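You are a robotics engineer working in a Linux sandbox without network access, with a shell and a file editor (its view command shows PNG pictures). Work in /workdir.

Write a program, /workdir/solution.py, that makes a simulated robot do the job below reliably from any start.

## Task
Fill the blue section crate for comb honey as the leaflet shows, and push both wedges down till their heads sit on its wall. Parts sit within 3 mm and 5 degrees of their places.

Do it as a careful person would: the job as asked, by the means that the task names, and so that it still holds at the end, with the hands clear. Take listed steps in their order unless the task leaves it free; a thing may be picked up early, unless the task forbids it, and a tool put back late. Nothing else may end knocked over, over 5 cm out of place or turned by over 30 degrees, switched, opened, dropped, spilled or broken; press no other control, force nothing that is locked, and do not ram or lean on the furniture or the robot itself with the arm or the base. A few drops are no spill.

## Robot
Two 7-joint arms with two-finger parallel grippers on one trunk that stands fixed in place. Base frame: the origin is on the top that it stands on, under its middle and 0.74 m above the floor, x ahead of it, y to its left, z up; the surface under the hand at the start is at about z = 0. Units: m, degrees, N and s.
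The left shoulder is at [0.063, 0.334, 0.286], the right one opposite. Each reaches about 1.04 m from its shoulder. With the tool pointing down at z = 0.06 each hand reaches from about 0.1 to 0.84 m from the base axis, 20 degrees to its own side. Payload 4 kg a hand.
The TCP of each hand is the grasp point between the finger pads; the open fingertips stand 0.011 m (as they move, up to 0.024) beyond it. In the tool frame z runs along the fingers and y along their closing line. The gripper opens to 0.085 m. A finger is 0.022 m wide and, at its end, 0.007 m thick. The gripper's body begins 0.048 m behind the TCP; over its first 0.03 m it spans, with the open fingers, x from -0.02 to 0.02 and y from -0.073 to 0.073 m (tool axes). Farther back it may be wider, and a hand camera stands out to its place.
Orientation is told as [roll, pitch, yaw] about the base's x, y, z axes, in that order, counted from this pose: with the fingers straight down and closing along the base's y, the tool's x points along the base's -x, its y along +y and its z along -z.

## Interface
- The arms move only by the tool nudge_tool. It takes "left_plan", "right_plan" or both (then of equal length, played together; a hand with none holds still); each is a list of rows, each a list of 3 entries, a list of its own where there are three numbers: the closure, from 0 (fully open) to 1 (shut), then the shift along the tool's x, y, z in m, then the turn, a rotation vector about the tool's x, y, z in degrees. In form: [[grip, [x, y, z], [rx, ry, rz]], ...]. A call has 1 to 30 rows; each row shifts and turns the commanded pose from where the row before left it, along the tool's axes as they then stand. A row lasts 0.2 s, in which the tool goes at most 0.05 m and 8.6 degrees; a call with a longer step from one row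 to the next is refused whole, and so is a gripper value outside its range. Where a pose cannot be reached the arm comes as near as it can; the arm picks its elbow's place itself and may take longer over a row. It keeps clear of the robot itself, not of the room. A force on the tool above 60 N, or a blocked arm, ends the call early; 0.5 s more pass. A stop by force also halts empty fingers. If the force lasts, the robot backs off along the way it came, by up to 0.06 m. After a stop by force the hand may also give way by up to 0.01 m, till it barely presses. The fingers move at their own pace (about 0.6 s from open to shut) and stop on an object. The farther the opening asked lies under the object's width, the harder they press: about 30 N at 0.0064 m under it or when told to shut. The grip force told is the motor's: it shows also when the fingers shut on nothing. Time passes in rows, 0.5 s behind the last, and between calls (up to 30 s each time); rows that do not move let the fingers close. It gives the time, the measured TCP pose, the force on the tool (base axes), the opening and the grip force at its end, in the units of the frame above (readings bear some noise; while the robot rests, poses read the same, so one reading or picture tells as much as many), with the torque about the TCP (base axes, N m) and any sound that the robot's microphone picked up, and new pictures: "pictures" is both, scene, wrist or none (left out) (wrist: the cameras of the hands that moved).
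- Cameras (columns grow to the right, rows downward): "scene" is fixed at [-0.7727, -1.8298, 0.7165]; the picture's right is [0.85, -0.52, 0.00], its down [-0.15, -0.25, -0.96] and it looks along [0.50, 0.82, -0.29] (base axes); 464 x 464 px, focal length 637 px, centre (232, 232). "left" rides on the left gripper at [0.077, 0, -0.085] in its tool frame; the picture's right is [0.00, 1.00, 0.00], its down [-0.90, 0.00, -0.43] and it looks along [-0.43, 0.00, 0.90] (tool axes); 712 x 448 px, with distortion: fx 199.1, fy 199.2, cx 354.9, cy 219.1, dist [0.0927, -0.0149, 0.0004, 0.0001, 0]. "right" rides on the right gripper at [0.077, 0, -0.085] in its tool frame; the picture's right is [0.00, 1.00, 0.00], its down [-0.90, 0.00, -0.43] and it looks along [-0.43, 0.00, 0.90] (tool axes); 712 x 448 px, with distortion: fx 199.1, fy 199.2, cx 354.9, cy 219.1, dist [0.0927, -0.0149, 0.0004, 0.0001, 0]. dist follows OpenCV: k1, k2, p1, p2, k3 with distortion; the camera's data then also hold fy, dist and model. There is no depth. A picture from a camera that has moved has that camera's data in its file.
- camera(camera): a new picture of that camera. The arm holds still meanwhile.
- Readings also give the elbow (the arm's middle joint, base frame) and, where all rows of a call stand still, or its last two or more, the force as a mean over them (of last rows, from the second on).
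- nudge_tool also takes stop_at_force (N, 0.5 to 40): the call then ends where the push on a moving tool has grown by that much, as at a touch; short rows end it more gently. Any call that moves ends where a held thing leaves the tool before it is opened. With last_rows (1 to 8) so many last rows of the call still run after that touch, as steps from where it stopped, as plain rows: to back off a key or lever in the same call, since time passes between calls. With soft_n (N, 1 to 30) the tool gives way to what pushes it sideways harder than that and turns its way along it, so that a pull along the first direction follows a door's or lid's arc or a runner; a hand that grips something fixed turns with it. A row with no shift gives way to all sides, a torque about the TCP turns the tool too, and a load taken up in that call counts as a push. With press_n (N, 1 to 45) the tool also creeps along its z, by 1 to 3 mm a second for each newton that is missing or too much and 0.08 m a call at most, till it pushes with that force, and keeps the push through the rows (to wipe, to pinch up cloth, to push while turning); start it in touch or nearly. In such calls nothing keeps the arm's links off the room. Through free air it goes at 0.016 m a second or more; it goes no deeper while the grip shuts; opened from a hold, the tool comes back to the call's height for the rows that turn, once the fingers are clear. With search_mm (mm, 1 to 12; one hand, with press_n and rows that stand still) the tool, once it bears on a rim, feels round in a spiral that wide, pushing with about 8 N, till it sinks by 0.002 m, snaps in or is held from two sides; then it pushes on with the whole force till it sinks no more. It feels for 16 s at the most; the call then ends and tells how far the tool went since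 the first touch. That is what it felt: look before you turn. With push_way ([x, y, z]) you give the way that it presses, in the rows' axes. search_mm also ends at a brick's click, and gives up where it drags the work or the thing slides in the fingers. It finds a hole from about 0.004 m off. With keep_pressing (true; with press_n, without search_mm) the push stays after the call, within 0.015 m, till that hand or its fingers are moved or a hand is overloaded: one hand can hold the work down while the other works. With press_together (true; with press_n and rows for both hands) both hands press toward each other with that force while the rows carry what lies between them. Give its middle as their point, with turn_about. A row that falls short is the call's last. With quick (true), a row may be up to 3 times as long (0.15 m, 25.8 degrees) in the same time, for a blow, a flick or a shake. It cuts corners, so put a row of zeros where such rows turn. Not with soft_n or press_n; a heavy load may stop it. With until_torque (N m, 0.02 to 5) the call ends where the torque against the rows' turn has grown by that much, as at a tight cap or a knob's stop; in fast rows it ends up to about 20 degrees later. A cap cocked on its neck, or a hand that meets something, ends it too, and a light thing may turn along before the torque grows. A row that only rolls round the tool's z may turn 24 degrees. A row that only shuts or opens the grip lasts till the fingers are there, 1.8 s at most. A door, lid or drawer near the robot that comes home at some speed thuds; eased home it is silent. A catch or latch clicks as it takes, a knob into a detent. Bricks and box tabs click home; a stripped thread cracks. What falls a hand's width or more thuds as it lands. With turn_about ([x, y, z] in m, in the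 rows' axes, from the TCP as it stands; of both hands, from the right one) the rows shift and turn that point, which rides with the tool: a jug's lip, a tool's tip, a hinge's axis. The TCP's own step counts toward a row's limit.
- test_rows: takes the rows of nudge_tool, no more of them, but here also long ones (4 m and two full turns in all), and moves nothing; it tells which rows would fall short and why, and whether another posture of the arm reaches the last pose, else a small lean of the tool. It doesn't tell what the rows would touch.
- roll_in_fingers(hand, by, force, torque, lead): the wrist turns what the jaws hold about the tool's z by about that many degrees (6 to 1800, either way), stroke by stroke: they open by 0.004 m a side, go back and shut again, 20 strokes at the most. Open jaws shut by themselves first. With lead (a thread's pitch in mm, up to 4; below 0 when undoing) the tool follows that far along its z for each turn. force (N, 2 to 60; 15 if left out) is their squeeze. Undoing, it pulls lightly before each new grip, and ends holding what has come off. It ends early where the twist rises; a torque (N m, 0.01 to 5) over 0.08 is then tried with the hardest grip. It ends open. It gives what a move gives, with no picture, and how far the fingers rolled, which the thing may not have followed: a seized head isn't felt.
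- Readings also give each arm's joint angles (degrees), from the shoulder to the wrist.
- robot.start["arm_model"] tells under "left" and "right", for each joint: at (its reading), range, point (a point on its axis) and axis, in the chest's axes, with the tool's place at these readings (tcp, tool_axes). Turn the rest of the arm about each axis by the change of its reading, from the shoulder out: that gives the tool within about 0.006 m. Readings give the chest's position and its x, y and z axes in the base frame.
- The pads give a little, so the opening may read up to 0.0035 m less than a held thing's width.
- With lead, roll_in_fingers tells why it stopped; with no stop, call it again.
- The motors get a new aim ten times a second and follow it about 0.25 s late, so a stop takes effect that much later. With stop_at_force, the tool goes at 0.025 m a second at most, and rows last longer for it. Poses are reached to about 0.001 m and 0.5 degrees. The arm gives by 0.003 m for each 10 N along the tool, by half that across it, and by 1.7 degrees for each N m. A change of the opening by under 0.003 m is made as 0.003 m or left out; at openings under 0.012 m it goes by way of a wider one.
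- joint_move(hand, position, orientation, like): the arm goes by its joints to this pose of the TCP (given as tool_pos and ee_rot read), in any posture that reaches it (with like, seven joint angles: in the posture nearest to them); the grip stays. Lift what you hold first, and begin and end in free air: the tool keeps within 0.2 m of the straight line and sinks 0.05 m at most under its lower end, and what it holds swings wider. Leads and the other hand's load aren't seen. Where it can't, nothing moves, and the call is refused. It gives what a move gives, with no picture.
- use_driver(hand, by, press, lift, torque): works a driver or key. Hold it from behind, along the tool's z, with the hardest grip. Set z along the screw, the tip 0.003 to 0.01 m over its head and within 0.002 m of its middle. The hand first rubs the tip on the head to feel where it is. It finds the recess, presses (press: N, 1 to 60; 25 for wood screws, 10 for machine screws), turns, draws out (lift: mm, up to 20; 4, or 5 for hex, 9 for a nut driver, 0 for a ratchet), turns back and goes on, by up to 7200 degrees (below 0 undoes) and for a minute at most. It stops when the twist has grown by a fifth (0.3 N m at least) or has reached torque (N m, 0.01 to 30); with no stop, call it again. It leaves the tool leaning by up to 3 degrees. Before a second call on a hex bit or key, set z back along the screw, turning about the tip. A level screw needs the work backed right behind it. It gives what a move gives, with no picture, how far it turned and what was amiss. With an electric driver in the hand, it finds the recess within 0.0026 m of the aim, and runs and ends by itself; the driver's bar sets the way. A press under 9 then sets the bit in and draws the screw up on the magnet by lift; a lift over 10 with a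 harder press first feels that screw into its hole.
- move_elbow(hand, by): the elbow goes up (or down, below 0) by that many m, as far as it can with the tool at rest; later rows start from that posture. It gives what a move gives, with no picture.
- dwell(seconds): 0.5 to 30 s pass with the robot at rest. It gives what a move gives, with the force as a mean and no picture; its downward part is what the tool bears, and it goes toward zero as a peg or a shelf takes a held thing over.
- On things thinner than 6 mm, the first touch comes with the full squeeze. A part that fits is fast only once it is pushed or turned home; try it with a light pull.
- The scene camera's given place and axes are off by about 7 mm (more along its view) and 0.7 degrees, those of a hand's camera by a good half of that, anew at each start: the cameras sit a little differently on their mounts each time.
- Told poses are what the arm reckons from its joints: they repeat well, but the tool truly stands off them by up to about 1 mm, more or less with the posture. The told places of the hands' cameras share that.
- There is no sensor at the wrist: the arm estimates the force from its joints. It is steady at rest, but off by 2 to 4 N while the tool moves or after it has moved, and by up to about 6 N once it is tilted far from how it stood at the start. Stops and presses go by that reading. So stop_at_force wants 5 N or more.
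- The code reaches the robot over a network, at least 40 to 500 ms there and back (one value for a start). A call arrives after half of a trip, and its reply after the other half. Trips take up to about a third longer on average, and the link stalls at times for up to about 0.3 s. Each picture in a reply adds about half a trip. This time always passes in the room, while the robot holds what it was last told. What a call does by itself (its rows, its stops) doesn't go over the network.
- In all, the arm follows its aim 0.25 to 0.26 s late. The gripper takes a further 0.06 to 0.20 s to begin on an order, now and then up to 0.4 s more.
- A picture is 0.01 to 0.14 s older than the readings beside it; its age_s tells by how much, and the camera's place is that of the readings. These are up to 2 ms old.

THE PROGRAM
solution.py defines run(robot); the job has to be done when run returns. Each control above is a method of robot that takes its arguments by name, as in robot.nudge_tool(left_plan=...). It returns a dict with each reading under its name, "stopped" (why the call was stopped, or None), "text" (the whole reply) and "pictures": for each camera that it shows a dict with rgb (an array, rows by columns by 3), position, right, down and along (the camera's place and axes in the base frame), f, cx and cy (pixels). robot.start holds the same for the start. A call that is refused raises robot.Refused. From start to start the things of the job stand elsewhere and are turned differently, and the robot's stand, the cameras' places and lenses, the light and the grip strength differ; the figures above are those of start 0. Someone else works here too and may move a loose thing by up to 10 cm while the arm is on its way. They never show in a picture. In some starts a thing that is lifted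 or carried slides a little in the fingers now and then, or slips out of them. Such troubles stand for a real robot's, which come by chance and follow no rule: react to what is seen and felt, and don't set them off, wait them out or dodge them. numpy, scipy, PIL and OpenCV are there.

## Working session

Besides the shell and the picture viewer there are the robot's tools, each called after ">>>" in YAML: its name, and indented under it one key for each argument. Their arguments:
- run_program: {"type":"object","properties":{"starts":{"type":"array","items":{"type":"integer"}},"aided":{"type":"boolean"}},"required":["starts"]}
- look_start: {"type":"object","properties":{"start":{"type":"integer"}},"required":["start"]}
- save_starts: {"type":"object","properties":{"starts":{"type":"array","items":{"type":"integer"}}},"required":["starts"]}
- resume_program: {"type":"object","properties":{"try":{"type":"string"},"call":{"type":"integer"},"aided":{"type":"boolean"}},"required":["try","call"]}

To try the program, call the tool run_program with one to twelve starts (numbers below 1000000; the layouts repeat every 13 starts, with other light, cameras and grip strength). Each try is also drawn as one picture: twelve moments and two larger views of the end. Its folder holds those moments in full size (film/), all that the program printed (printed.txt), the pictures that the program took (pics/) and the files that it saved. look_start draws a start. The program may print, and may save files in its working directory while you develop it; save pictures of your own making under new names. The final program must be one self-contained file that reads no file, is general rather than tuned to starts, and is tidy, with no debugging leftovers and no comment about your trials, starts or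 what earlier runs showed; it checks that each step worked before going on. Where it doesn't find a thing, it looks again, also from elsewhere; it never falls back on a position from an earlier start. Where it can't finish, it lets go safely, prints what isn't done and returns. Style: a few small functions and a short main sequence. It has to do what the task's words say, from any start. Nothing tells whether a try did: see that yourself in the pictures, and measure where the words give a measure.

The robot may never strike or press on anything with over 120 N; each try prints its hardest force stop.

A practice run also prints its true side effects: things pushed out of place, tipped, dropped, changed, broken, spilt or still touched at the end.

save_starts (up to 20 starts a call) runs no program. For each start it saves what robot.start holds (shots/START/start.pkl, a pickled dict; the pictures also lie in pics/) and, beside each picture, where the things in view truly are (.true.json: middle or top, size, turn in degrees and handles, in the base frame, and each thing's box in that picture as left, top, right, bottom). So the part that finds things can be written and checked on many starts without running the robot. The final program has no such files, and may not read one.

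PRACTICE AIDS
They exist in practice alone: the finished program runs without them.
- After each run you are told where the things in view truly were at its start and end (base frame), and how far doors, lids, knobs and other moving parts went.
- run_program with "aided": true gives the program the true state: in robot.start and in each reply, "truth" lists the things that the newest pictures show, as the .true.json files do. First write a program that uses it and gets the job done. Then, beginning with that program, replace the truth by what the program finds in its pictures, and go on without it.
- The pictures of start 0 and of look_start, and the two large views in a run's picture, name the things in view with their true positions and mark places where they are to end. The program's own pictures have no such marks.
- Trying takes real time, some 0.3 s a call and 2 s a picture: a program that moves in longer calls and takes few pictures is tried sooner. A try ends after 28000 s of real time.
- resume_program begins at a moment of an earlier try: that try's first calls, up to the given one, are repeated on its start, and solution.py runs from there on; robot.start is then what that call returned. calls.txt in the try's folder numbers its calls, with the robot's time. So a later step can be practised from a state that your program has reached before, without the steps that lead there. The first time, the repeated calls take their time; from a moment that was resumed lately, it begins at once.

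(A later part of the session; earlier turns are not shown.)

```bash
cd /workdir; cat src/d_pictures.py src/e_fitting.py src/ea_finding.py
```

```text
# ---------------------------------------------------------------- pictures

BENCH_SHADE = (-0.09, -0.19, 4.7)


def ramp(x, low, high):
    return np.clip((x - low) / (high - low), 0, 1)


def shades(rgb):
    """For each pixel the logarithms of red over green, of blue over green and of its brightness."""
    r, g, b = np.log(cv2.GaussianBlur(rgb, (0, 0), 0.7) + 6).transpose(2, 0, 1)
    return np.dstack([r - g, b - g, np.maximum(r, g)])


def colour_maps(rgb, cast):
    """How much each pixel looks like each material, from 0 to 1."""
    u, v, light = (shades(rgb) - cast).astype(np.float32).transpose(2, 0, 1)
    lit = ramp(light + v.clip(0), 3.2, 3.6)
    bright = ramp(light, min(5.05, 5.47 - cast[2]), min(5.35, 5.54 - cast[2]))
    pale = bright * ramp(u, -0.14, -0.08) * ramp(u, 0.24, 0.16) * ramp(v, -0.45, -0.35)
    return {"greenish": ramp(u, 0.04, 0) * ramp(u, -0.36, -0.28) * ramp(v, -0.03, -0.08) * ramp(v, -0.42, -0.34) * ramp(light, 5.45, 5.35) * lit,
            "bench": ramp(np.abs(u - BENCH_SHADE[0]), 0.08, 0.06) * ramp(np.abs(v - BENCH_SHADE[1]), 0.08, 0.06) * (1 - bright) * lit,
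            "wood": ramp(u, 0.12, 0.2) * ramp(u, 0.5, 0.42) * ramp(v, -0.3, -0.42) * lit,
            "floor": ramp(u, 0.05, 0.1) * ramp(u, 0.34, 0.28) * ramp(v, -0.32, -0.26) * ramp(light, 5.2, 5.0) * lit,
            "blue": ramp(u, -0.1, -0.25) * ramp(v, 0.08, 0.22),
            "pale": pale,
            "cream": np.maximum(pale, ramp(u + 0.1 * bright, 0.01, 0.07) * ramp(u + 0.2 * v, 0.25, 0.17) * ramp(v, -0.08, -0.15) * lit),
            "green": ramp(u, -0.1, -0.25) * ramp(v, -0.36, -0.48),
            "orange": ramp(u, 0.36, 0.48) * ramp(v, -0.25, -0.38),
            "brown": ramp(u + 0.12 * bright, 0.18, 0.26) * ramp(v - 0.08 * bright, -0.25, -0.36)}


class Lens:
    """A camera's projection."""

    def __init__(self, picture):
        self.focal = np.array([picture["f"], picture.get("fy", picture["f"])])
        self.centre = np.array([picture["cx"], picture["cy"]]) - 0.5
        self.distortion = np.array(picture.get("dist", np.zeros(5)), float)
        self.size = picture["rgb"].shape[1::-1]
        coarse = np.stack(np.meshgrid(*(np.arange(1.5, n, 4) for n in self.size)), -1)
        flat = cv2.undistortPoints(((coarse - self.centre) / self.focal).reshape(-1, 1, 2), np.eye(3), self.distortion)
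        self.rays = unit(np.dstack([flat.reshape(coarse.shape), np.ones(coarse.shape[:2])]))

    def pixels(self, local):
        """Pixels of points given in the camera's axes; far off the picture where they are not in front."""
        x, y = np.moveaxis(local[..., :2] / np.maximum(local[..., 2:], 1e-4), -1, 0)
        k1, k2, p1, p2 = self.distortion[:4]
        r = x * x + y * y
        gain = 1 + k1 * r + k2 * r * r
        bent = np.stack([x * gain + 2 * p1 * x * y + p2 * (r + 2 * x * x), y * gain + 2 * p2 * x * y + p1 * (r + 2 * y * y)], -1)
        return np.where((r < 4.5)[..., None], bent * self.focal + self.centre, -1000)


def told_frame(picture):
    frame = np.eye(4)
    frame[:3] = np.array([picture[k] for k in ("right", "down", "along", "position")]).T
    frame[:3, :3] = Rotation.from_matrix(frame[:3, :3]).as_matrix()
    return frame


class Camera:
    """A camera, its colour cast, and where it sits: in its hand's tool axes, or in the room."""

    def __init__(self, picture, carrier):
        self.lens, self.cast, self.mount = Lens(picture), np.zeros(3), inv(carrier) @ told_frame(picture)


class View:
    """A picture, where it was taken from, and which of its pixels the robot doesn't cover."""

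    def __init__(self, camera, rgb, carrier, rods=(), own_hand=None, other_hands=()):
        self.camera, self.lens, self.carrier, self.other_hands = camera, camera.lens, carrier, list(other_hands)
        self.rgb = rgb.astype(np.float32)
        rays = self.lens.rays.reshape(-1, 3)
        covered = own_hand.blocks_way(camera.mount[:3, 3], apply(camera.mount, rays)) if own_hand else np.zeros(len(rays), bool)
        for a, b, radius in rods:
            balls = apply(inv(self.frame), np.linspace(a, b, int(2 * norm(np.subtract(a, b)) / radius) + 2))
            along = (rays @ balls.T).clip(0)
            covered |= (norm(balls) ** 2 - along ** 2 < radius ** 2).any(1)
        free = cv2.erode((~covered).reshape(self.lens.rays.shape[:2]).astype(np.float32), np.ones((3, 3)))
        self.free = cv2.resize(free, self.lens.size)

    @property
    def frame(self):
        return self.carrier @ self.camera.mount

    @cached_property
    def maps(self):
        return {name: np.uint8(255 * share * self.free) for name, share in colour_maps(self.rgb, self.camera.cast).items()}

    def project(self, points):
        return self.lens.pixels(apply(inv(self.frame), points))

    def shows(self, material, points):
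        """How much the picture looks like a material at a two-dimensional array of points."""
        return sample(self.maps[material], self.project(points)) / np.float32(255)


def sample(image, pixels):
    """Picture values at a two-dimensional array of pixels; 0 outside."""
    return cv2.remap(image, pixels.astype(np.float32), None, cv2.INTER_LINEAR)


def plane(z, step, centre=(0.3, 0.0), half=(0.7, 1.1)):
    x, y = (np.arange(c - h, c + h, step) for c, h in zip(centre, half))
    return np.stack(np.broadcast_arrays(x[:, None], y[None, :], z), -1)


def find_bench(views):
    """The bench, as the strip of its colour with the wooden wall behind it and the floor before it."""
    grid = plane(0.0, 0.012)
    seen = {name: np.max([view.shows(name, grid) for view in views], 0) > 0.7 for name in ("greenish", "wood", "floor")}
    bench = ndimage.binary_opening(seen["greenish"], np.ones((2, 2)))
    cells = [grid[mask][:, :2] for mask in (bench, seen["wood"] & ~bench, seen["floor"] & ~bench)]
    in_room = np.array([v.frame[:2, 3] for v in views] + [s[:2] for s in SHOULDER.values()])
    leeway = [0.05] * len(views) + [0.085] * len(SHOULDER)
    bins, width, wide, narrow = np.arange(-1.6, 1.6, 0.005), round(BENCH_WIDTH / 0.005), 40, 6
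    front = np.arange(wide, len(bins) - width - wide)
    back, best = front + width, []
    for angle in np.radians(np.arange(0, 360, 1.0)):
        normal = np.array([np.cos(angle), np.sin(angle)])
        b, w, f = (np.r_[0, np.cumsum(np.histogram(c @ normal, bins)[0])] for c in cells)
        edge = b - w - f
        sharp = sum(s * (edge[i + narrow] - 2 * edge[i] + edge[i - narrow]) for s, i in ((1, front), (-1, back)))
        sides = w[back + wide] - w[back] + f[front] - f[front - wide] - f[back + wide] + f[back]
        score = (2 * (b[back] - b[front]) + 4 * sharp + sides) * (bins[back] > (in_room @ normal + leeway).max())
        best.append((score.max(), np.degrees(angle), bins[back[score.argmax()]]))
    _, angle, distance = max(best)
    return Bench(pose(yaw=angle) @ pose(distance, yaw=180))


def balance(camera, views, bench):
    """Takes a camera's colour cast from how the bench looks in its views."""
    strip, own = apply(bench.frame, plane(0.0, 0.01, (0.5, 0), (0.17, 1.2))), [view for view in views if view.camera is camera]
    seen = np.vstack([sample(shades(view.rgb), view.project(strip))[view.shows("greenish", strip) > 0.9] for view in own])
    camera.cast = np.median(np.vstack([seen, BENCH_SHADE]), 0) - BENCH_SHADE
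    for view in own:
        del view.maps


def chart(bench, views, things):
    """Notes where the bench is bare. Leaflets stand neither there nor where a known thing does."""
    grid = plane(0.0, CHART_STEP, (BENCH_WIDTH / 2, 0), (BENCH_WIDTH / 2, CHART_REACH))
    cells, depth = apply(bench.frame, grid), grid[..., 0]
    free = ndimage.binary_opening(np.max([view.shows("bench", cells) for view in views], 0) > 0.7, np.ones((3, 3)))
    bench.bare = ndimage.distance_transform_edt(free) * CHART_STEP
    for thing in things:
        free |= thing.shape.distance(apply(inv(thing.pose), cells)) < 0.015
    for post in (*SHOULDER.values(), 0):
        free |= norm((cells - post)[..., :2]) < 0.065
    feet = np.where(free & (depth > LEAFLET_FEET[0] - MM), depth + CHART_STEP, np.inf).min(0).clip(*LEAFLET_FEET)
    bench.stations, bench.feet = grid[0, :, 1], ndimage.maximum_filter1d(feet, 11)

# ---------------------------------------------------------------- fitting shapes to pictures

def slack(x, y, z, roll, pitch, yaw):
    """How far a pose is likely to be off, from mm and degrees, as the stiffness that holds it."""
    return np.diag(np.r_[np.array([x, y, z]) * MM, np.radians([roll, pitch, yaw])] ** -2)


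def seen_from(T, stiffness):
    """A slack in the axes of a pose."""
    axes = block_diag(T[:3, :3], T[:3, :3])
    return axes.T @ stiffness @ axes


STANDING, FALLEN = slack(20, 20, 1, 0.2, 0.2, 10), slack(10, 10, 10, 8, 8, 8)
SEATED, FIXED = slack(2, 2, 2, 0.2, 0.2, 1), slack(*[0.001] * 6)
RAW_MOUNT, TURNED_MOUNT = slack(4, 4, 4, 0.4, 0.4, 0.4), slack(0.2, 0.2, 0.2, 0.4, 0.4, 0.4)
KNOWN_MOUNT, OTHER_ARM = slack(0.2, 0.2, 0.2, 0.12, 0.12, 0.12), slack(0.8, 0.8, 0.8, 0.15, 0.15, 0.15)
BLURS = (5, 2.5, 1.3, 0.8)


def in_sight(view, points, things):
    """Which of the points the view shows, with these things about."""
    eye = view.frame[:3, 3]
    shown = sample(view.free, view.project(points)[None])[0] > 0.99
    points = points + 0.6 * MM * unit(eye - points)
    for shape, T in [(thing.shape, thing.pose) for thing in things] + view.other_hands:
        near = shown & (rod_distance(apply(T, shape.middle[None]), eye, points, shape.radius) < 0)
        shown[near] = ~shape.blocks_way(apply(inv(T), eye[None])[0], apply(inv(T), points[near]))
    return shown


class Trace:
    """The picture's edges across a thing's own, and how the thing's move there as it or the camera moves."""

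    def __init__(self, view, thing, things, reach):
        self.view, self.thing = view, thing
        to_camera = inv(view.frame) @ thing.pose
        distance = norm(apply(to_camera, thing.shape.middle[None])[0])
        points, directions = thing.shape.creases(0.003 if distance < 1.3 * view.lens.focal[0] * MM else 0.006)
        grazed = thing.shape.distance(points + 0.006 * unit(inv(to_camera)[:3, 3] - points)) < 0.6 * MM
        shown = in_sight(view, apply(thing.pose, points), things) & ~grazed
        self.points, self.directions = points[shown], directions[shown]
        self.count = len(self.points)
        if not self.count:
            return
        local = apply(to_camera, self.points)
        self.pixels = view.lens.pixels(local)
        flow = np.stack([view.lens.pixels(local + 1e-5 * axis) - self.pixels for axis in np.eye(3)], -1) / 1e-5
        along = np.einsum("nij,nj->ni", flow, self.directions @ to_camera[:3, :3].T)
        self.weight = np.minimum(norm(along) * 0.002, 1)
        along = unit(along)
        self.across = along[:, ::-1] * (1, -1)
        rate = np.einsum("ni,nij->nj", self.across, flow)
        own, carried = rate @ to_camera[:3, :3], -rate @ view.camera.mount[:3, :3].T
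        self.rates = np.c_[own, np.cross(self.points, own), carried, np.cross(apply(view.camera.mount, local), carried)]
        steps = np.arange(-reach - 1, reach + 1.1, 0.5)
        line = self.pixels[:, None] + steps[:, None] * self.across[:, None]
        strip = np.mean([sample(view.rgb, line + k * along[:, None]) for k in (-2, -1, 0, 1, 2)], 0)
        change = norm(strip[:, 2:] - strip[:, :-2])
        before, here, after = change[:, :-2], change[:, 1:-1], change[:, 2:]
        contrast = here / (norm(strip[:, 2:-2]) + 60)
        self.strength = ((here > before) & (here >= after)) * ramp(contrast, 0.015, 0.08)
        self.offsets = steps[2:-2] + 0.25 * (after - before) / np.maximum(2 * here - before - after, 1e-6)

    def pull(self, motion, blur):
        """For each point, how far across its edge seems to lie, and how surely."""
        fits = self.strength * np.exp(-0.5 * ((self.offsets - (self.rates @ motion)[:, None]) / blur) ** 2)
        total = fits.sum(1)
        return (fits * self.offsets).sum(1) / (total + 1e-9), total / (total + 0.15) * self.weight


def fit(views, slacks, others=(), mount_slack=KNOWN_MOUNT, blurs=BLURS):
    """Moves the things in slacks, and the cameras on their mounts, till their edges lie on those in the views."""
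    things, cameras = list(slacks), list(dict.fromkeys(view.camera for view in views))
    stiffness = block_diag(*slacks.values(), *[mount_slack] * len(cameras))
    moved = np.zeros(len(stiffness))
    for blur in blurs:
        traces = [Trace(view, thing, [*things, *others], round(2.5 * blur) + 1) for view in views for thing in things]
        traces = [t for t in traces if t.count]
        columns = [np.r_[6 * things.index(t.thing) + np.arange(6), 6 * (len(things) + cameras.index(t.view.camera)) + np.arange(6)]
                   for t in traces]
        motion = 0 * moved
        for share in np.linspace(1, 0.6, 8):
            matrix, push = stiffness.copy(), -stiffness @ moved
            for trace, own in zip(traces, columns):
                offset, sure = trace.pull(motion[own], blur * share)
                weighted = trace.rates.T * sure / (0.6 + blur * share) ** 2
                matrix[np.ix_(own, own)] += weighted @ trace.rates
                push[own] += weighted @ offset
            motion = np.linalg.solve(matrix, push)
        moved += motion
        steps = [twist(v) for v in motion.reshape(-1, 6)]
        for thing, step in zip(things, steps):
            thing.pose = thing.pose @ step
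        for camera, step in zip(cameras, steps[len(things):]):
            camera.mount = step @ camera.mount


def support(views, thing, others):
    """The share of a thing's edges in view that the pictures show, and how many points tell so."""
    traces = [Trace(view, thing, [thing, *others], 2) for view in views]
    found, count = (sum(values) for values in zip((0, 0), *[(t.pull(np.zeros(12), 0.5)[1].sum(), t.weight.sum()) for t in traces if t.count]))
    return found / (count + 5), count


def examine(views, slacks, others, mount_slack=KNOWN_MOUNT, blurs=BLURS):
    """Fits the things and tells each one's support. The cameras' mounts stay as they were."""
    mounts = {view.camera: view.camera.mount for view in views}
    fit(views, slacks, others, mount_slack, blurs)
    shares = [support(views, thing, [t for t in (*slacks, *others) if t is not thing])[0] for thing in slacks]
    for camera, mount in mounts.items():
        camera.mount = mount
    return shares


def best_fit(views, guesses, others, mount_slack, least=2):
    """Fits guess after guess till one's first thing is well supported, and gives that support and the guess's things.

    A guess is things with their slacks, and the blurs to use. The farther from the first guess, the better a fit has to be."""
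    tried, expected = [], None
    for slacks, blurs in guesses:
        thing = next(iter(slacks))
        expected = expected if tried else thing.middle
        shares = examine(views, slacks, others, mount_slack, blurs)
        doubt = 0.05 * bool(tried) + 0.1 * ramp(norm(thing.middle - expected), 0.005, 0.02)
        tried.append((sum(shares) - doubt, shares[0], *slacks))
        best = max(tried, key=lambda entry: entry[0])
        if len(tried) >= least and best[1] > 0.65:
            break
    return best[1:]


def around(thing):
    """Guesses for a thing that rests about where it is thought to."""
    thing = thing.levelled()
    yield {replace(thing): seen_from(thing.pose, SEATED)}, BLURS[2:]
    for x, y in (0, 0), (0, 0.008), (0, -0.008), (0.008, 0), (-0.008, 0):
        yield {replace(thing, pose=thing.pose @ pose(x, y)): seen_from(thing.pose, STANDING)}, BLURS
    if thing.kind in PARTS:
        yield {replace(thing): FALLEN}, BLURS


def calibrate(camera, views):
    """Corrects where a hand's camera sits, by the open fingers' pads in its pictures."""
    view = View(camera, np.mean([v.rgb for v in views if v.camera is camera], 0), np.eye(4))
    pads, told, tried = Thing("open pads", np.eye(4)), camera.mount, []
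    for shift in product((-0.004, 0, 0.004), repeat=3):
        camera.mount = pose(*shift) @ told
        fit([view], {pads: FIXED}, (), RAW_MOUNT, (8, *BLURS))
        tried.append((support([view], pads, ())[0], camera.mount))
    camera.mount = max(tried, key=lambda entry: entry[0])[1]

# ---------------------------------------------------------------- finding things

GRID, SEEN, PLAINLY_SEEN = 0.004, 0.5, 0.6
# The material a thing is told by, the height of its foot, and the height above that at which it shows best.
SIGNS = {"crate": ("blue", 0, 0.05), "section": ("pale", 0, 0.107), "separator": ("orange", 0.01, 0.06),
         "follower": ("green", 0.01, 0.07), "wedge": ("orange", 0.01, 0.078), "wedge rack": ("brown", 0, 0.008)}


def slice_map(views, material, grid):
    """How much the views agree that there is this material at each point of the grid."""
    seen, total = 0, 0.2
    for view in views:
        pixels, weight = view.project(grid), np.minimum(1, view.lens.focal[0] * 2 * MM / norm(grid - view.frame[:3, 3])) ** 2
        seen, total = seen + weight * sample(view.maps[material], pixels) / 255, total + weight * sample(view.free, pixels)
    return (seen / total).astype(np.float32)


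def candidates(views, kind, bench, centre, radius):
    """Poses at which the colours suggest a thing of this kind, the likeliest first."""
    material, foot, height = SIGNS[kind]
    shape = SHAPES[kind]
    grid = plane(foot + height, GRID, centre, (radius + 0.13,) * 2)
    evidence = slice_map(views, material, grid)
    reach = GRID * (int(shape.high[0] / GRID) + 14.5)
    scores, yaws = [], np.arange(0, 180, 5)
    for yaw in yaws:
        distance = shape.distance(apply(pose(yaw=-yaw), plane(height, GRID, (GRID / 2,) * 2, (reach,) * 2)) * (1, 1, 0) + (0, 0, height))
        inside, around = ramp(distance, GRID, 0), ramp(distance, 0.006, 0.012) * (distance < 0.03)
        scores.append(cv2.filter2D(evidence, -1, inside / inside.sum() - 0.7 * around / around.sum()))
    depth = bench.depth(grid)
    best = np.max(scores, 0) * (depth > 0.18) * (depth < BENCH_WIDTH + 0.03) * (norm(grid[..., :2] - centre) < radius)
    peaks = np.argwhere((best == ndimage.maximum_filter(best, 9)) & (best > 0.05))
    for i, j in sorted(peaks, key=lambda cell: -best[tuple(cell)]):
        yield pose(*grid[i, j, :2], foot, yaw=yaws[np.argmax([s[i, j] for s in scores])])


def vacant(thing, things):
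    """Whether none of these things, nor of their contents, is where this one would be."""
    things = [*things, *(Thing(part.kind, holder.pose @ part.pose) for holder in things for part in holder.contents)]
    return all(norm(taken.middle - thing.middle) > 0.02 for taken in things if taken.kind == thing.kind)


def find(views, model, count, others, bench, centre, radius, mount_slack):
    """Up to so many more things like the model that stand round a centre, and whose edges the views show."""
    tried, found = [], []
    guesses = (T for T in candidates(views, model.kind, bench, centre, radius) if all(apart(T, thing.pose)[0] > 0.03 for thing in others))
    for guess in islice(guesses, count + 3):
        for flip in (0, 180) if model.kind == "crate" else (0,):
            tried.append(best_fit(views, around(replace(model, pose=guess @ pose(yaw=flip))), others, mount_slack))
        if sum(share > 0.65 for share, _ in tried) > count - (count == 1):
            break
    for share, thing in sorted(tried, key=lambda entry: -entry[0]):
        if share > SEEN + 0.05 and abs(thing.pose[2, 3] - SIGNS[thing.kind][1]) < 0.006 and vacant(thing, [*others, *found]):
            found.append(thing)
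    return found[:count]


def wedges_in(rack, views, others):
    """The wedges that stand in the rack. Their heads sit off its middle, away from the side that overhangs."""
    wedges = [Thing("wedge", rack.pose @ pose(x, 0, 0.01)) for x in (-0.035, 0.035)]
    shares = examine(views, {rack: STANDING, **dict.fromkeys(wedges, STANDING)}, others)
    wedges = [wedge for wedge, share in zip(wedges, shares[1:]) if share > PLAINLY_SEEN and vacant(wedge, others)]
    if sum(between(rack.pose, wedge.pose)[1] for wedge in wedges) < 0:
        for wedge in wedges:
            wedge.pose = wedge.pose @ pose(yaw=180)
    return wedges


def rack_under(separator, follower):
    """The rack in which the two boards stand, if they do."""
    across = follower.pose[:3, 3] - separator.pose[:3, 3]
    if abs(norm(across) - 0.05) < 0.006 and min(separator.pose[2, 2], follower.pose[2, 2]) > 0.99:
        along = separator.pose[:2, 0] * np.sign(across @ separator.pose[:3, 1])
        return Thing("board rack", pose(*(separator.pose[:3, 3] + across / 2)[:2], yaw=np.degrees(np.arctan2(along[1], along[0]))))


def plain_bench(view, room):
    """Which pixels should show the bare bench."""
    eye, rays = view.frame[:3, 3], view.lens.rays @ view.frame[:3, :3].T
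    ends = eye - eye[2] * rays / np.minimum(rays[..., 2:], -0.01)
    plain = (room.bench.gap(ends + MM * UP) > 0) & (room.bench.depth(ends) < BENCH_WIDTH)
    for thing in room.things:
        plain[plain] = ~thing.shape.blocks_way(apply(inv(thing.pose), eye[None])[0], apply(inv(thing.pose), ends[plain]))
    return cv2.resize(plain.astype(np.float32), view.lens.size)


def tumbles(views, kind, room, centre, radius):
    """Poses, however turned, at which the colours suggest a fallen part. Random ones climb towards them; the worse drop out."""
    shape, random, step = SHAPES[kind], np.random.default_rng(len(views)), 0.005
    material, origin = {"section": "cream", "separator": "brown"}.get(kind, SIGNS[kind][0]), np.r_[np.subtract(centre, radius), -step]
    for view in views:
        view.maps["odd"] = view.maps[material] * (0.65 + 0.35 * plain_bench(view, room)) - 1.5 * np.float32(view.maps["bench"])
    grids = (plane(z, step, centre, (radius, radius)) for z in np.arange(-step, 0.22, step))
    field = np.dstack([np.where(room.gap(grid) > -MM, slice_map(views, "odd", grid), -0.5) for grid in grids])
    cloud = random.uniform(shape.low - 0.015, shape.high + 0.015, (30000, 3))
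    inner, outer = (random.choice(points, 200) for points in (shape.surface(0.008), cloud[np.abs(shape.distance(cloud) - 0.011) < 0.004]))
    points = np.vstack([inner, outer]) - inner.mean(0)
    chance = field.ravel().clip(1e-6).astype(float) ** 3
    poses, scores = np.tile(np.eye(4), (1600, 1, 1)), np.full(1600, -np.inf)
    poses[:, :3, :3] = Rotation.from_quat(random.normal(size=(1600, 4))).as_matrix()
    poses[:, :3, 3] = origin + step * np.transpose(np.unravel_index(random.choice(len(chance), 1600, p=chance / chance.sum()), field.shape))
    for reach, rounds in (0.02, 12), (0.012, 18), (0.008, 30), (0.005, 40), (0.003, 40):
        for _ in range(rounds):
            moves, size = poses.copy(), reach * random.random((len(poses), 1))
            moves[:, :3, 3] += size * random.normal(size=(len(poses), 3))
            moves[:, :3, :3] @= Rotation.from_rotvec(2 * size / shape.radius * random.normal(size=(len(poses), 3))).as_matrix()
            seen = ndimage.map_coordinates(field, np.moveaxis(apply(moves, points) - origin, -1, 0) / step, order=1, cval=-0.5)
            new = seen[:, :200].mean(1) - 0.7 * seen[:, 200:].clip(0).mean(1)
            poses[new > scores], scores = moves[new > scores], np.maximum(new, scores)
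        better = np.argsort(-scores)[:len(poses) // 2]
        poses, scores = poses[better], scores[better]
    poses = poses @ pose(*-inner.mean(0))
    while len(poses):
        yield poses[0]
        poses = poses[shape.distance(apply(inv(poses[0]) @ poses, shape.corners.reshape(-1, 3))).max(1) > 0.015]


def lookalikes(kind, T):
    """Poses at which a part fills nearly the same space."""
    turns = product((0,) if kind == "section" else (0, 180), (0, 90, 180, 270) if kind == "wedge" else (0,))
    return [T @ pose(z=-0.05 * (kind == "follower" and roll > 0)) @ turned(kind, roll=roll, yaw=yaw) for roll, yaw in turns]


def resting(part, room):
    """Whether a part is in nothing, and lies on something known or as low as on the flat things about."""
    gaps = room.gap(part.points)
    return (gaps > -0.002).mean() > 0.75 and (gaps.min() < 0.006 or part.points[:, 2].min() < 0.05)


def find_fallen(views, kind, room, centre):
    """One more part of a kind that lies round a centre in any way, if the views show it."""
    tried = [(PLAINLY_SEEN, None)]
    for guess in islice(tumbles(views, kind, room, centre, 0.3), 6):
        for blurs in (8, *BLURS), BLURS[1:]:
            parts = [Thing(kind, T) for T in lookalikes(kind, guess)]
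            shares = [examine(views, {part: FALLEN}, room.things, KNOWN_MOUNT, blurs)[0] for part in parts]
            share, part = max(shares), parts[np.argmax(shares)]
            guess = part.pose
            if resting(part, room) and vacant(part, room.things):
                tried.append((share, part.top_up()))
        if max(share for share, _ in tried) > 0.7:
            break
    return max(tried, key=lambda entry: entry[0])[1]
```

```bash
cd /workdir; cat src/f_robot.py; tail -n +58 /tmp/real.txt
```

```text
# ---------------------------------------------------------------- moving and looking

ROW_LIMIT = np.array([0.046, 8.0])
LIFT, BACK_OFF, GAPE, RELEASE = 0.11, 0.03, 0.011, 0.005


def straight(corners, step):
    """Poses along straight lines between the corners, a row apart."""
    poses = []
    for a, b in zip(corners, corners[1:]):
        count = int((apart(a, b) / (step, min(ROW_LIMIT[1], 400 * step))).max()) + 1
        poses += [a @ twist(between(a, b) * (i + 1) / count) for i in range(count)]
    return poses


class Arm:
    """One arm: its readings, the pose it was last told, and what it holds."""

    def __init__(self, robot, hand):
        self.robot, self.hand = robot, hand
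        self.read(robot.start)
        self.aim, self.closure = self.tool, 0.0
        self.load = self.grasp = self.empty = self.dropped = None
        self.camera = Camera(robot.start["pictures"][hand], self.tool)
        self.free = View(self.camera, robot.start["pictures"][hand]["rgb"], self.tool, (), fingers(FULL_OPENING)).free

    def read(self, reply):
        position, angles, joints, self.opening, self.squeeze, force = (
            reply[f"{self.hand}_{name}"] for name in
            ("tool_pos", "ee_rot", "joint angles", "gripper_width", "finger_force", "ft_force"))
        self.tool, self.joints, self.force = pose(*position, *angles) @ DOWN, np.array(joints), np.array(force)

    def points(self):
        """Points on the hand and on its load, in the tool's axes."""
        return np.vstack([hand_points(self.opening)] + ([self.load.points] if self.load else []))

    def held(self):
        """The load where it is in the room."""
        return Thing(self.load.kind, self.tool @ self.load.pose)

    def plan(self, poses):
        steps = [between(a, b) for a, b in zip([self.aim, *poses], poses)]
        return {f"{self.hand}_plan": [[self.closure, v[:3].tolist(), np.degrees(v[3:]).tolist()] for v in steps]}

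    def arrived(self, reply, aim):
        """Takes in the reply to a move, and tells whether the tool got to its aim."""
        self.read(reply)
        there = not reply["stopped"] and (apart(aim, self.tool) < (0.012, 4)).all()
        self.aim = aim if there else self.tool
        self.check_hold()
        return there

    def check_hold(self):
        if self.load and self.opening < self.empty:
            self.dropped, self.load = self.held(), None
            raise Trouble(f"the {self.dropped.kind} slipped out")

    def follow(self, poses, **stops):
        """Moves through the poses, a row each. Tells whether a touch ended the move."""
        for i in range(0, len(poses), 30):
            reply = self.robot.nudge_tool(pictures="none", **self.plan(poses[i:i + 30]), **stops)
            if not self.arrived(reply, poses[i:i + 30][-1]):
                if stops and reply["stopped"]:
                    return True
                raise Trouble(f"the {self.hand} arm stopped short: {reply['stopped']}")
        return False

    def move(self, goal):
        self.follow(straight([self.aim, goal], ROW_LIMIT[0]))

    def feel(self, goals, step=0.005, force=10):
        """Moves slowly through the goals, allowing for how far the arm is off its aim. Tells whether it met nothing."""
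        allowance = inv(self.tool) @ self.aim
        return not self.follow(straight([self.aim, *(goal @ allowance for goal in goals)], step), stop_at_force=force)

    def grip(self, opening):
        self.closure = float(np.clip(1 - opening / FULL_OPENING, 0, 1))
        self.follow([self.aim])

    def take(self, part, grasp):
        self.grip(grasp.width - 0.008)
        if abs(self.opening - grasp.width) > min(0.004, grasp.width / 2):
            raise Trouble(f"the grip missed the {part.kind}")
        self.grasp, self.empty, self.dropped = grasp, min(self.opening - 0.002, max(grasp.width - 0.005, MM)), None
        self.load = Thing(part.kind, aligned(inv(self.tool) @ part.pose, np.eye(3)[1], np.zeros(3)))
        self.load.pose[1, 3] = inv(grasp.pose)[1, 3]

    def release(self):
        """Opens the fingers a little and draws them off what they held."""
        away, self.load = self.held().pose[:3, :3] @ self.grasp.out if self.load else UP, None
        self.grip(self.opening + RELEASE)
        self.feel([pose(*BACK_OFF * away) @ self.tool])
        self.move(raised(self.aim, 0.05))

    def rise(self, height=0.15):
        """Goes straight up till hand and load are above a height."""
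        self.feel([raised(self.tool, max(height - apply(self.tool, self.points())[:, 2].min(), 0))])

    def swing(self, joints):
        """Goes by the joints, in two halves where the tool's way bows much."""
        start, middle, goal = links(self.hand, np.linspace(self.joints, joints, 3))[2]
        ends = np.array([start[:3, 3], goal[:3, 3]])
        if norm(middle[:3, 3] - ends.mean(0)) > 0.12 or middle[2, 3] < ends[:, 2].min() - 0.025:
            self.swing((self.joints + joints) / 2)
            return self.swing(joints)
        angles = Rotation.from_matrix((goal @ DOWN)[:3, :3]).as_euler("xyz", degrees=True)
        try:
            reply = self.robot.joint_move(hand=self.hand, position=goal[:3, 3].tolist(), orientation=angles.tolist(), like=joints.tolist())
        except self.robot.Refused as refusal:
            raise Trouble(f"the {self.hand} arm can't get there: {refusal}")
        if not self.arrived(reply, goal):
            raise Trouble(f"the {self.hand} arm stopped short: {reply['stopped']}")
        self.aim = self.tool


def joint_line(corners, step):
    pieces = [np.linspace(a, b, int(np.abs(b - a).max() / step) + 2)[1:] for a, b in zip(corners, corners[1:])]
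    return np.vstack(pieces)


def detours(hand, start, goal, level):
    """Postures to try on the way between two: above the ends, with the upper arm upright, then random ones ever farther off.

    With level, the hand leans as it does at one of the ends and stays at about their height."""
    ends = links(hand, np.array([start, goal]))[2]
    for height in (0.02, 0.04, 0.08, 0.12, 0.18):
        yield from posture(hand, raised(ends, height))
    for end, lean in product((start, goal), (0.5, 0)):
        yield end * (1, lean, 1, 1, 1, 1, 1)
    random = np.random.default_rng(0)
    for spread in np.linspace(0.2, 2, 500):
        joints = start + random.random() * (goal - start)
        shift, turned = spread * random.normal((0, 0, 0.04), 0.06), spread * random.normal(0, (0.15, 0.15, 0.6))
        tool = pose(*shift) @ links(hand, joints)[2][0] @ twist(np.r_[0, 0, 0, turned])
        if level:
            end = ends[random.integers(2)]
            R = tool[:2, :3] @ end[:2, :3].T
            yaw = np.degrees(np.arctan2(R[1, 0] - R[0, 1], R[0, 0] + R[1, 1]))
            tool = pose(*tool[:2, 3], ends[:, 2, 3].max() + 0.05 * random.random(), yaw=yaw) @ pose(*-end[:3, 3]) @ end
        yield posture(hand, tool, spread * random.normal(0, 8))[0]
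        if spread > 0.5 and not level:
            yield joints + spread * random.normal(0, 15, 7)


def route(room, hand, start, goal, points, load=None, ease=1):
    """Postures from start to goal between which the arm keeps clear. Two trees grow till they meet.

    Near a tight end it keeps as clear as it is there. A load is carried low, level and away from the bench's edge;
    ease tells how strictly."""
    def gaps(joints):
        yield joint_room(joints)
        tools = links(hand, joints)[2]
        if load:
            middle = apply(tools @ load.pose, load.shape.middle[None])[:, 0]
            yield -middle[:, 2]
            yield (tools @ load.pose)[:, 2, 2]
            yield BENCH_WIDTH - room.bench.depth(middle)
        yield room.thing_gap(tools, points)
        yield room.robot_gap(hand, joints, points)

    def clear(a, b):
        for joints in (joint_line([a, b], step) for step in (15, 2.5)):
            far = (np.abs(joints[:, None] - [start, goal]).max(-1) - 15).clip(0)
            for gap, end, (wanted, margin, growth) in zip(gaps(joints), at_ends, needs):
                if (gap < np.minimum(wanted, (end - margin + growth * far).min(1))).any():
                    return False
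        return True

    def grown(tree, target):
        for branch in sorted(tree, key=lambda branch: norm(branch[-1] - target) + 20 * len(branch))[:3]:
            if clear(branch[-1], target):
                tree.append([*branch, target])
                return tree[-1]

    care = [(1, 0.02 * ease, 0), (1, 0.01 * ease ** 2, 0), (0.15, 0.01 * ease, 0)] if load else []
    needs, at_ends = [(3, 1, 0), *care, (0.025, 0.002, 0.0005), (0.025, 0.002, 0.0005)], list(gaps(np.array([start, goal])))
    if at_ends[-1][1] < (0.002 if load else 0.015):
        raise Trouble(f"no room for the {hand} arm")
    if clear(start, goal):
        return [start, goal]
    trees = [[start]], [[goal]]
    for via in detours(hand, start, goal, load and ease < 4):
        if np.isfinite(via).all() and clear(via, via):
            there, back = (grown(tree, via) for tree in trees)
            if there and back:
                corners = there + back[-2::-1]
                for i in range(len(corners) - 2, 0, -1):
                    if clear(corners[i - 1], corners[i + 1]):
                        del corners[i]
                return corners
    if load and ease < 16:
        return route(room, hand, start, goal, points, load, ease * 2.5)
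    raise Trouble(f"no free way for the {hand} arm")


@lru_cache(None)
def lookout(hand, azimuth, radius, tilt, height, yaw=180):
    """A tool pose out from the shoulder that looks down; at the usual yaw the camera is on the far side."""
    side = 1 if hand == "left" else -1
    return pose(*SHOULDER[hand][:2], yaw=side * azimuth) @ pose(radius, 0, height, pitch=-tilt) @ pose(yaw=yaw) @ DOWN


class Cell:
    """The robot and what it knows of the bench."""

    def __init__(self, robot, steps):
        self.robot, self.steps, self.places = robot, steps, [place for group in steps for place in group]
        self.arms = {hand: Arm(robot, hand) for hand in HANDS}
        self.scene_camera = Camera(robot.start["pictures"]["scene"], np.eye(4))
        self.things, self.tries, self.rest, self.centre = [], [], {}, None
        self.start_views = [self.view(name, picture) for name, picture in robot.start["pictures"].items()]
        self.bench = find_bench(self.start_views)

    def view(self, name, picture):
        rods, hands = list(MAST), {hand: (fingers(round(arm.opening, 3)), arm.tool) for hand, arm in self.arms.items()}
        for hand, arm in self.arms.items():
            rods += [(SHOULDER[hand] * (1, 1, 0), SHOULDER[hand], LINK_RADIUS)] + arm_rods(hand, arm.joints)[:2 if hand == name else 3]
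        if name == "scene":
            return View(self.scene_camera, picture["rgb"], np.eye(4), [r for r in rods if r[0][2] < 0.8], None, hands.values())
        return View(self.arms[name].camera, picture["rgb"], self.arms[name].tool, rods, hands[name][0], [hands[other(name)]])

    def look(self, *arms):
        reply = self.robot.dwell(seconds=0.5)
        for arm in arms:
            arm.read(reply)
            arm.check_hold()
        return [self.view(arm.hand, self.robot.camera(camera=arm.hand)["pictures"][arm.hand]) for arm in arms]

    def room(self, hand):
        """What is in a hand's way."""
        arm = self.arms[other(hand)]
        return Room(self.bench, self.things + ([arm.held()] if arm.load else []), arm.joints)

    @property
    def crate(self):
        return next(thing for thing in self.things if thing.kind == "crate")

    def contents(self):
        return tuple(place.part for place in self.places if place.part)

    def pack(self, place, T):
        """Notes the pose, in the crate's axes, of the part in a place."""
        place.part = Thing(place.kind, T)
        self.crate.contents = self.contents()

    def unpack(self, place):
        """Counts the part in a place among the loose things again."""
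        self.things.append(Thing(place.kind, self.crate.pose @ place.part.pose))
        place.part = None
        self.crate.contents = self.contents()

    def travel(self, arm, goal):
        """Takes the arm through free air to a posture."""
        for joints in route(self.room(arm.hand), arm.hand, arm.joints, goal, arm.points(), arm.load)[1:]:
            arm.swing(joints)

    def clear_postures(self, hand, tools):
        """Those of the tool poses that an empty hand can take with room to spare, as postures."""
        room, points, joints = self.room(hand), hand_points(FULL_OPENING), posture(hand, tools)
        joints = joints[joint_room(joints) > 5]
        return joints[(room.robot_gap(hand, joints, points) > 0.03) & (room.thing_gap(links(hand, joints)[2], points) > 0.04)]

    def park(self, arm, may_ask=True):
        """Takes an arm out of the other one's way. If that one blocks its own, it is parked first."""
        self.rest[arm.hand] = arm.joints
        for joints in self.clear_postures(arm.hand, [lookout(arm.hand, a, 0.3, 0, 0.34) for a in (90, 75, 60, 45, 30, 105, 120, 15, 0)])[:1]:
            self.rest[arm.hand] = joints
            try:
                if apart(links(arm.hand, joints)[2][0], arm.tool)[0] > 0.03:
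                    self.travel(arm, joints)
            except Trouble:
                if not may_ask:
                    raise
                self.park(self.arms[other(arm.hand)], False)
                self.park(arm, False)

    def lookouts(self, centre, radius, count, hands=HANDS):
        """Postures, by hand, from which the cameras best see the bench round a centre."""
        cells = plane(0.08, radius / 8, centre, (radius, radius)).reshape(-1, 3)
        depth = self.bench.depth(cells)
        cells = cells[(norm(cells[:, :2] - centre) < radius) & (depth > 0.2) & (depth < BENCH_WIDTH)]
        options = []
        for hand in hands:
            arm = self.arms[hand]
            tools = [lookout(hand, *spot) for spot in product(range(-120, 151, 30), (0.3, 0.45), (0, 20), (0.28, 0.33))]
            for joints in self.clear_postures(hand, tools):
                local = apply(inv(links(hand, joints)[2][0] @ arm.camera.mount), cells)
                worth = sample(arm.free, arm.camera.lens.pixels(local)[None])[0] * np.minimum(1, (0.35 / norm(local)) ** 2)
                options.append([hand, joints, worth])
        chosen, seen = {hand: [] for hand in hands}, 0
        for _ in range(min(count, len(options))):
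            best = int(np.argmax([np.sqrt(seen + worth + 0.05).sum() for _, _, worth in options]))
            hand, joints, worth = options.pop(best)
            chosen[hand].append(joints)
            seen = seen + worth
            for option in options:
                if option[0] == hand and abs(option[1][0] - joints[0]) < 5:
                    option[2] = option[2] / 2
        return chosen

    def survey(self, centre, radius, count, hands=HANDS):
        """New views of the bench round a centre."""
        views = []
        for hand, postures in self.lookouts(centre, radius, count, hands).items():
            arm = self.arms[hand]
            for joints in sorted(postures, key=lambda joints: abs(joints[0] - arm.joints[0])):
                with suppress(Trouble):
                    self.travel(arm, joints)
                    if arm.closure:
                        arm.grip(FULL_OPENING)
                    views += self.look(arm)
            if len(hands) > 1:
                self.park(arm)
        return views

    def side_posts(self, arm, facing, stages):
        """Postures from which an arm's camera sees a face from the side, the best first. Stages are pairs of room and target."""
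        target, random = stages[0][1], np.random.default_rng(0)
        tools = np.tile(np.eye(4), (40000, 1, 1))
        tools[:, :3, :3] = Rotation.from_euler("zyz", random.uniform((0, 100, 0), (360, 180, 360), (len(tools), 3)), degrees=True).as_matrix()
        tools[:, :3, 3] = target * (1, 1, 0) + random.uniform((-0.5, -0.5, 0.16), (0.5, 0.5, 0.34), (len(tools), 3))
        joints = posture(arm.hand, tools)
        tools, joints = tools[joint_room(joints) > 10], joints[joint_room(joints) > 10]
        frames, spread = tools @ arm.camera.mount, target + 0.08 * np.vstack([np.eye(3), -np.eye(3)])
        free = sample(arm.free, arm.camera.lens.pixels(apply(inv(frames), spread))).mean(1)
        distance, sight = norm(frames[:, :3, 3] - target), unit(frames[:, :3, 3] - target)
        worth = free ** 3 * (0.3 * norm(sight[:, :2]) + np.abs(sight @ facing)) / np.maximum(distance, 0.27)
        worth *= ramp(sight[:, 2], -0.2, 0.35) * (1 - np.abs(joints - arm.joints).max(1) / 600)
        for i in np.argsort(-worth)[:(worth > 0.3).sum()]:
            rays = [apply(inv(tools[i]), np.linspace(aim + 0.1 * sight[i], frames[i, :3, 3], 25)) for _, aim in stages]
            if all(room.robot_gap(arm.hand, joints[i], points)[0] > gap and room.thing_gap(tools[i], points)[0] > gap
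                   for (room, _), ray in zip(stages, rays) for points, gap in ((arm.points(), 0.045), (ray, 0.01))):
                yield joints[i]
56 ('023_start16', 27, 'separator') [ 0.25 -0.08  0.02] up [0.  0.8 0.6]: STOP z9 r e21 w3 lean 59>30 | in l e5 w3 lean 0>0 26s
57 ('023_start16', 134, 'follower') [ 0.34 -0.15  0.01] up [-0.  -1.   0.1]: ** no hand can take the follower 3s
```

```bash
cd /workdir; cat dev/t_real.py; cat dev/t_why2.py; cat dev/t_state.py; cat dev/near.py; tail -n +60 /tmp/real.txt
```

```text
# plans for the states in which parts really lay after drops
exec(open('/workdir/dev/t_state.py').read().split("if sys.argv[0]")[0])
from multiprocessing import Pool
import re,warnings; warnings.simplefilter('ignore')
def cases():
    for f in sorted(glob.glob('/workdir/runs/0[12]*/log.txt')):
        run=f.split('/')[-2]; seen=[]
        if run<'017': continue
        for m in re.finditer(r'FALLEN (\w+) v(\d+) \[([^\]]*)\]',open(f).read()):
            p=np.array(m[3].split(),float)
            if os.path.exists(f'/workdir/runs/{run}/v{int(m[2])+1:03d}.pkl') and not any(k==m[1] and norm(p-q)<0.01 for k,q in seen):
                seen.append((m[1],p)); yield run,int(m[2])+1,m[1],tuple(p)
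def state(run,n,kind,p):
    cell=setup(run,n); t=min((x for x in cell.things if x.kind==kind),key=lambda x:norm(x.middle-p))
    assert norm(t.middle-p)<0.02
    for x in [x for x in cell.things if x.kind==kind and x is not t]: x.kind,x.contents='junk',(Thing(kind,np.eye(4)),)
    last=[q for q in cell.places if q.kind==kind and not q.part][-1]
    for q in cell.places[:cell.places.index(last)]: q.part=q.part or Thing(q.kind,q.pose)
    return cell,t
def one(a):
    try: cell,t=state(*a)
    except Exception as e: return f'{a[:3]} skipped {e!r}'
    return f"{a[:3]} {t.middle.round(2)} up {t.pose[2,:3].round(1)}: "+story(cell)
if __name__=='__main__':
    C=list(cases()); print(len(C)); sel=eval(sys.argv[1]) if len(sys.argv)>1 else range(len(C))
    with Pool(2,maxtasksperchild=4) as p:
        for i,l in zip(sel,p.imap(one,[C[i] for i in sel])): print(i,l,flush=True)
exec(open('/workdir/dev/t_mc.py').read().split("if __name__")[0])
from collections import Counter
def why(a):
    cell,part=make(*a); C=Counter()
    others = [thing for thing in cell.things if thing is not part]
    foot = np.r_[part.points.mean(0)[:2], max(part.points[:, 2].min(), 0) + MM]
    holds = [grasp for grasp in grasps(part.kind, False) + grasps(part.kind, True) if grasp.strain(part.pose) < 3]
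    S=900; im=np.full((450,450,3),255,np.uint8); c=part.middle[:2]
    px=lambda p:tuple(int(v) for v in (225-(p[1]-c[1])*S,225-(p[0]-c[0])*S))
    yy,xx=np.mgrid[:450,:450]; P=np.dstack([c[0]+(225-yy)/S,c[1]+(225-xx)/S,0*xx]).reshape(-1,3)
    im[(cell.bench.clearance(P)>0).reshape(450,450)]=(200,240,200)
    im[(cell.bench.gap(P+0.005*UP)<0).reshape(450,450)]=(200,200,200)
    for t in cell.things:
        for p in apply(t.pose,t.shape.edges(0.002)[0]): cv2.circle(im,px(p),0,(0,0,255) if t is part else (0,0,0),-1)
    for s in (*SHOULDER.values(),np.zeros(3)): cv2.circle(im,px(s),int(.05*S),(255,0,0),2)
    for length, ahead in product((0.04, 0.07, 0.1, 0.14), [pose(yaw=yaw)[:3, 0] for yaw in range(0, 360, 20)]):
        there = Thing(part.kind, pose(*length * ahead) @ part.pose)
        gaps = Room(cell.bench, others, None).gap(np.linspace(part.points, there.points, 21) + 0.004 * UP).min(1)
        bare = (cell.bench.clearance(there.points) > 0) | (part.shape.distance(apply(inv(part.pose), there.points)) < 0.02)
        r='gap' if gaps.min() < min(gaps[0], 0.003) - MM else 'bare' if bare.mean() < 0.9 else 'edge' if cell.bench.depth(there.middle) > BENCH_WIDTH - 0.06 else None
        if not r:
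            line = foot - np.arange(0.2, 0, -0.002)[:, None] * ahead
            behind = line[(part.shape.distance(apply(inv(part.pose), line)) < 0.012).argmax()]
            e=any(reach_for(Room(cell.bench, [*others, there], cell.rest[other(hand)]), hand, there, grasp)[0]<5 for grasp, hand in product(holds, HANDS))
            r=('take' if e else 'notake')+('+touch' if plan_touch(cell, pose(*behind), length * ahead, part) else '')
        C[r]+=1; cv2.circle(im,px(there.middle),3,{'gap':(0,0,0),'bare':(150,150,150),'edge':(150,150,0),'take':(0,200,255),'notake':(255,0,255),'notake+touch':(255,0,0),'take+touch':(0,200,0)}[r],-1)
    cv2.putText(im,str(a),(3,14),0,0.5,(0,0,0),1); im[:,0]=im[0]=0
    return a,dict(C),im
with Pool(2) as p:
    R=p.map(why,eval(sys.argv[1]))
for a,c,_ in R: print(a,c)
tile([r[2] for r in R],3)
# plans offline from the state of a run's view: t_state.py run:view ...
exec(open('/workdir/dev/lib.py').read()); exec(open('/workdir/dev/fake.py').read())
import time,os
cv2.setNumThreads(1)
def setup(run,n):
    v,th,_=load_view(run,n); st=pickle.load(open(f'/workdir/shots/{[0,1,2,3,4,5,6,20,8,9,10,11,12][start_of(run)%13]}/start.pkl','rb'))
    cell=Cell(Fake(st),leaflet_steps()); cell.bench=Bench(*v.d['bench']); park_both(cell); cell.things=th
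    views=[load_view(run,i)[0] for i in range(max(3,n-13),n)]; keep=cell.bench.stations,cell.bench.feet; chart(cell.bench,views,th); cell.bench.stations,cell.bench.feet=keep
    for p in cell.places: p.part=next((c for c in cell.crate.contents if c.kind==p.kind and norm((c.pose-p.pose)[:3,3])<0.03),None)
    last=max([i for i,g in enumerate(cell.steps) if any(p.part for p in g)],default=0)
    for g in cell.steps[:last]:
        for p in g: p.part=p.part or Thing(p.kind,p.pose)
    return cell
def show(p): 
    a,b=p.part.pose@p.grasp.pose,p.place.pose@p.flip@p.grasp.pose
    return f"{'STOP z%.0f'%(p.place.pose[2,3]*1000) if isinstance(p.place,Stop) else 'in'} {p.hand[0]} e{p.effort:.0f} w{p.grasp.width*1000:.0f} lean {np.degrees(np.arccos(-a[2,2].clip(-1,1))):.0f}>{np.degrees(np.arccos(-b[2,2].clip(-1,1))):.0f}"
def story(cell):
    global take_stock
    t0=time.time(); out=[]; take_stock=lambda c:None
    try:
        for _ in range(4):
            p=plan_next(cell); cell.tries.append(p)
            if not p.hand and os.environ.get('NOPUSH'): out.append('NONE'); break
            if not p.hand:
                b=p.part.middle; push(cell,p.part); out.append(f'push {((p.part.middle-b)[:2]*100).round()}'); continue
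            out.append(show(p)); arm=cell.arms[p.hand]
            cell.park(cell.arms[other(p.hand)]); arm.grip(p.grasp.width+GAPE); cell.travel(arm,p.over_part)
            cell.things.remove(p.part); arm.empty=0; arm.load=Thing(p.part.kind,inv(p.grasp.pose)); cell.travel(arm,p.over_place); arm.load=None
            if not isinstance(p.place,Stop): break
            cell.things.append(Thing(p.part.kind,cell.crate.pose@p.place.pose@p.flip).top_up())
    except Trouble as e: out.append('** '+str(e))
    return ' | '.join(out)+f' {time.time()-t0:.0f}s'
if sys.argv[0].endswith('t_state.py'):
  for a in sys.argv[1:]:
    run,n=a.split(':'); print(a,story(setup(run,int(n))),flush=True)
# near.py cols run:last:x,y ... the two survey views up to 'last' that best show a spot, cropped
exec(open('/workdir/dev/lib.py').read())
ims=[]
for a in sys.argv[2:]:
    run,n,xy=a.split(':'); p=np.r_[[float(x) for x in xy.split(',')],0.03][None]; C=[]
    for i in range(int(n)-12,int(n)+1):
        v,th,_=load_view(run,i); px=v.project(p)
        if sample(v.free,px[None])[0,0]>0.9 and 60<px[0,0]<650 and 40<px[0,1]<410: C.append((norm(v.frame[:3,3]-p[0]),i,v,px[0]))
    for d,i,v,px in sorted(C,key=lambda c:c[0])[:2]:
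        im=cv2.getRectSubPix(v.rgb[...,::-1].astype(np.uint8),(190,170),tuple(px.astype(float)))[::-1,::-1]
        im=cv2.resize(im,None,fx=2,fy=2,interpolation=cv2.INTER_CUBIC); cv2.putText(im,f'{run[-7:]}:{i}',(3,14),0,0.5,(255,255,255),1); ims.append(im)
tile(ims,int(sys.argv[1]))
58 ('023_start16', 167, 'wedge') [ 0.32 -0.22  0.02] up [0.1 1.  0.1]: STOP z123 l e9 w24 lean 8>10 | in l e17 w24 lean 70>20 174s
59 ('023_start16', 192, 'wedge') [ 0.26 -0.23  0.04] up [-0.2 -0.2 -1. ]: ** no hand can take the wedge 20s
60 ('023_start17', 115, 'follower') [ 0.11 -0.11  0.04] up [-0.3  0.9 -0. ]: STOP z6 l e11 w56 lean 24>10 | in r e14 w56 lean 30>60 24s
61 ('023_start17', 158, 'wedge') skipped AssertionError()
62 ('023_start18', 107, 'follower') [0.53 0.55 0.03] up [-0.   0.9 -0.4]: STOP z119 l e5 w56 lean 9>30 | in l e17 w10 lean 90>40 14s
```

```bash
cd /workdir; OMP_NUM_THREADS=1 python dev/near.py 4 018_start0:187:0.13,-0.49 018_start9:189:0.22,-0.04 019_start20:185:0.37,0.37 023_start14:31:0.12,-0.2 023_start16:134:0.34,-0.15 023_start16:192:0.26,-0.23 2>&1 | tail -3
```

```text
(no output)
```

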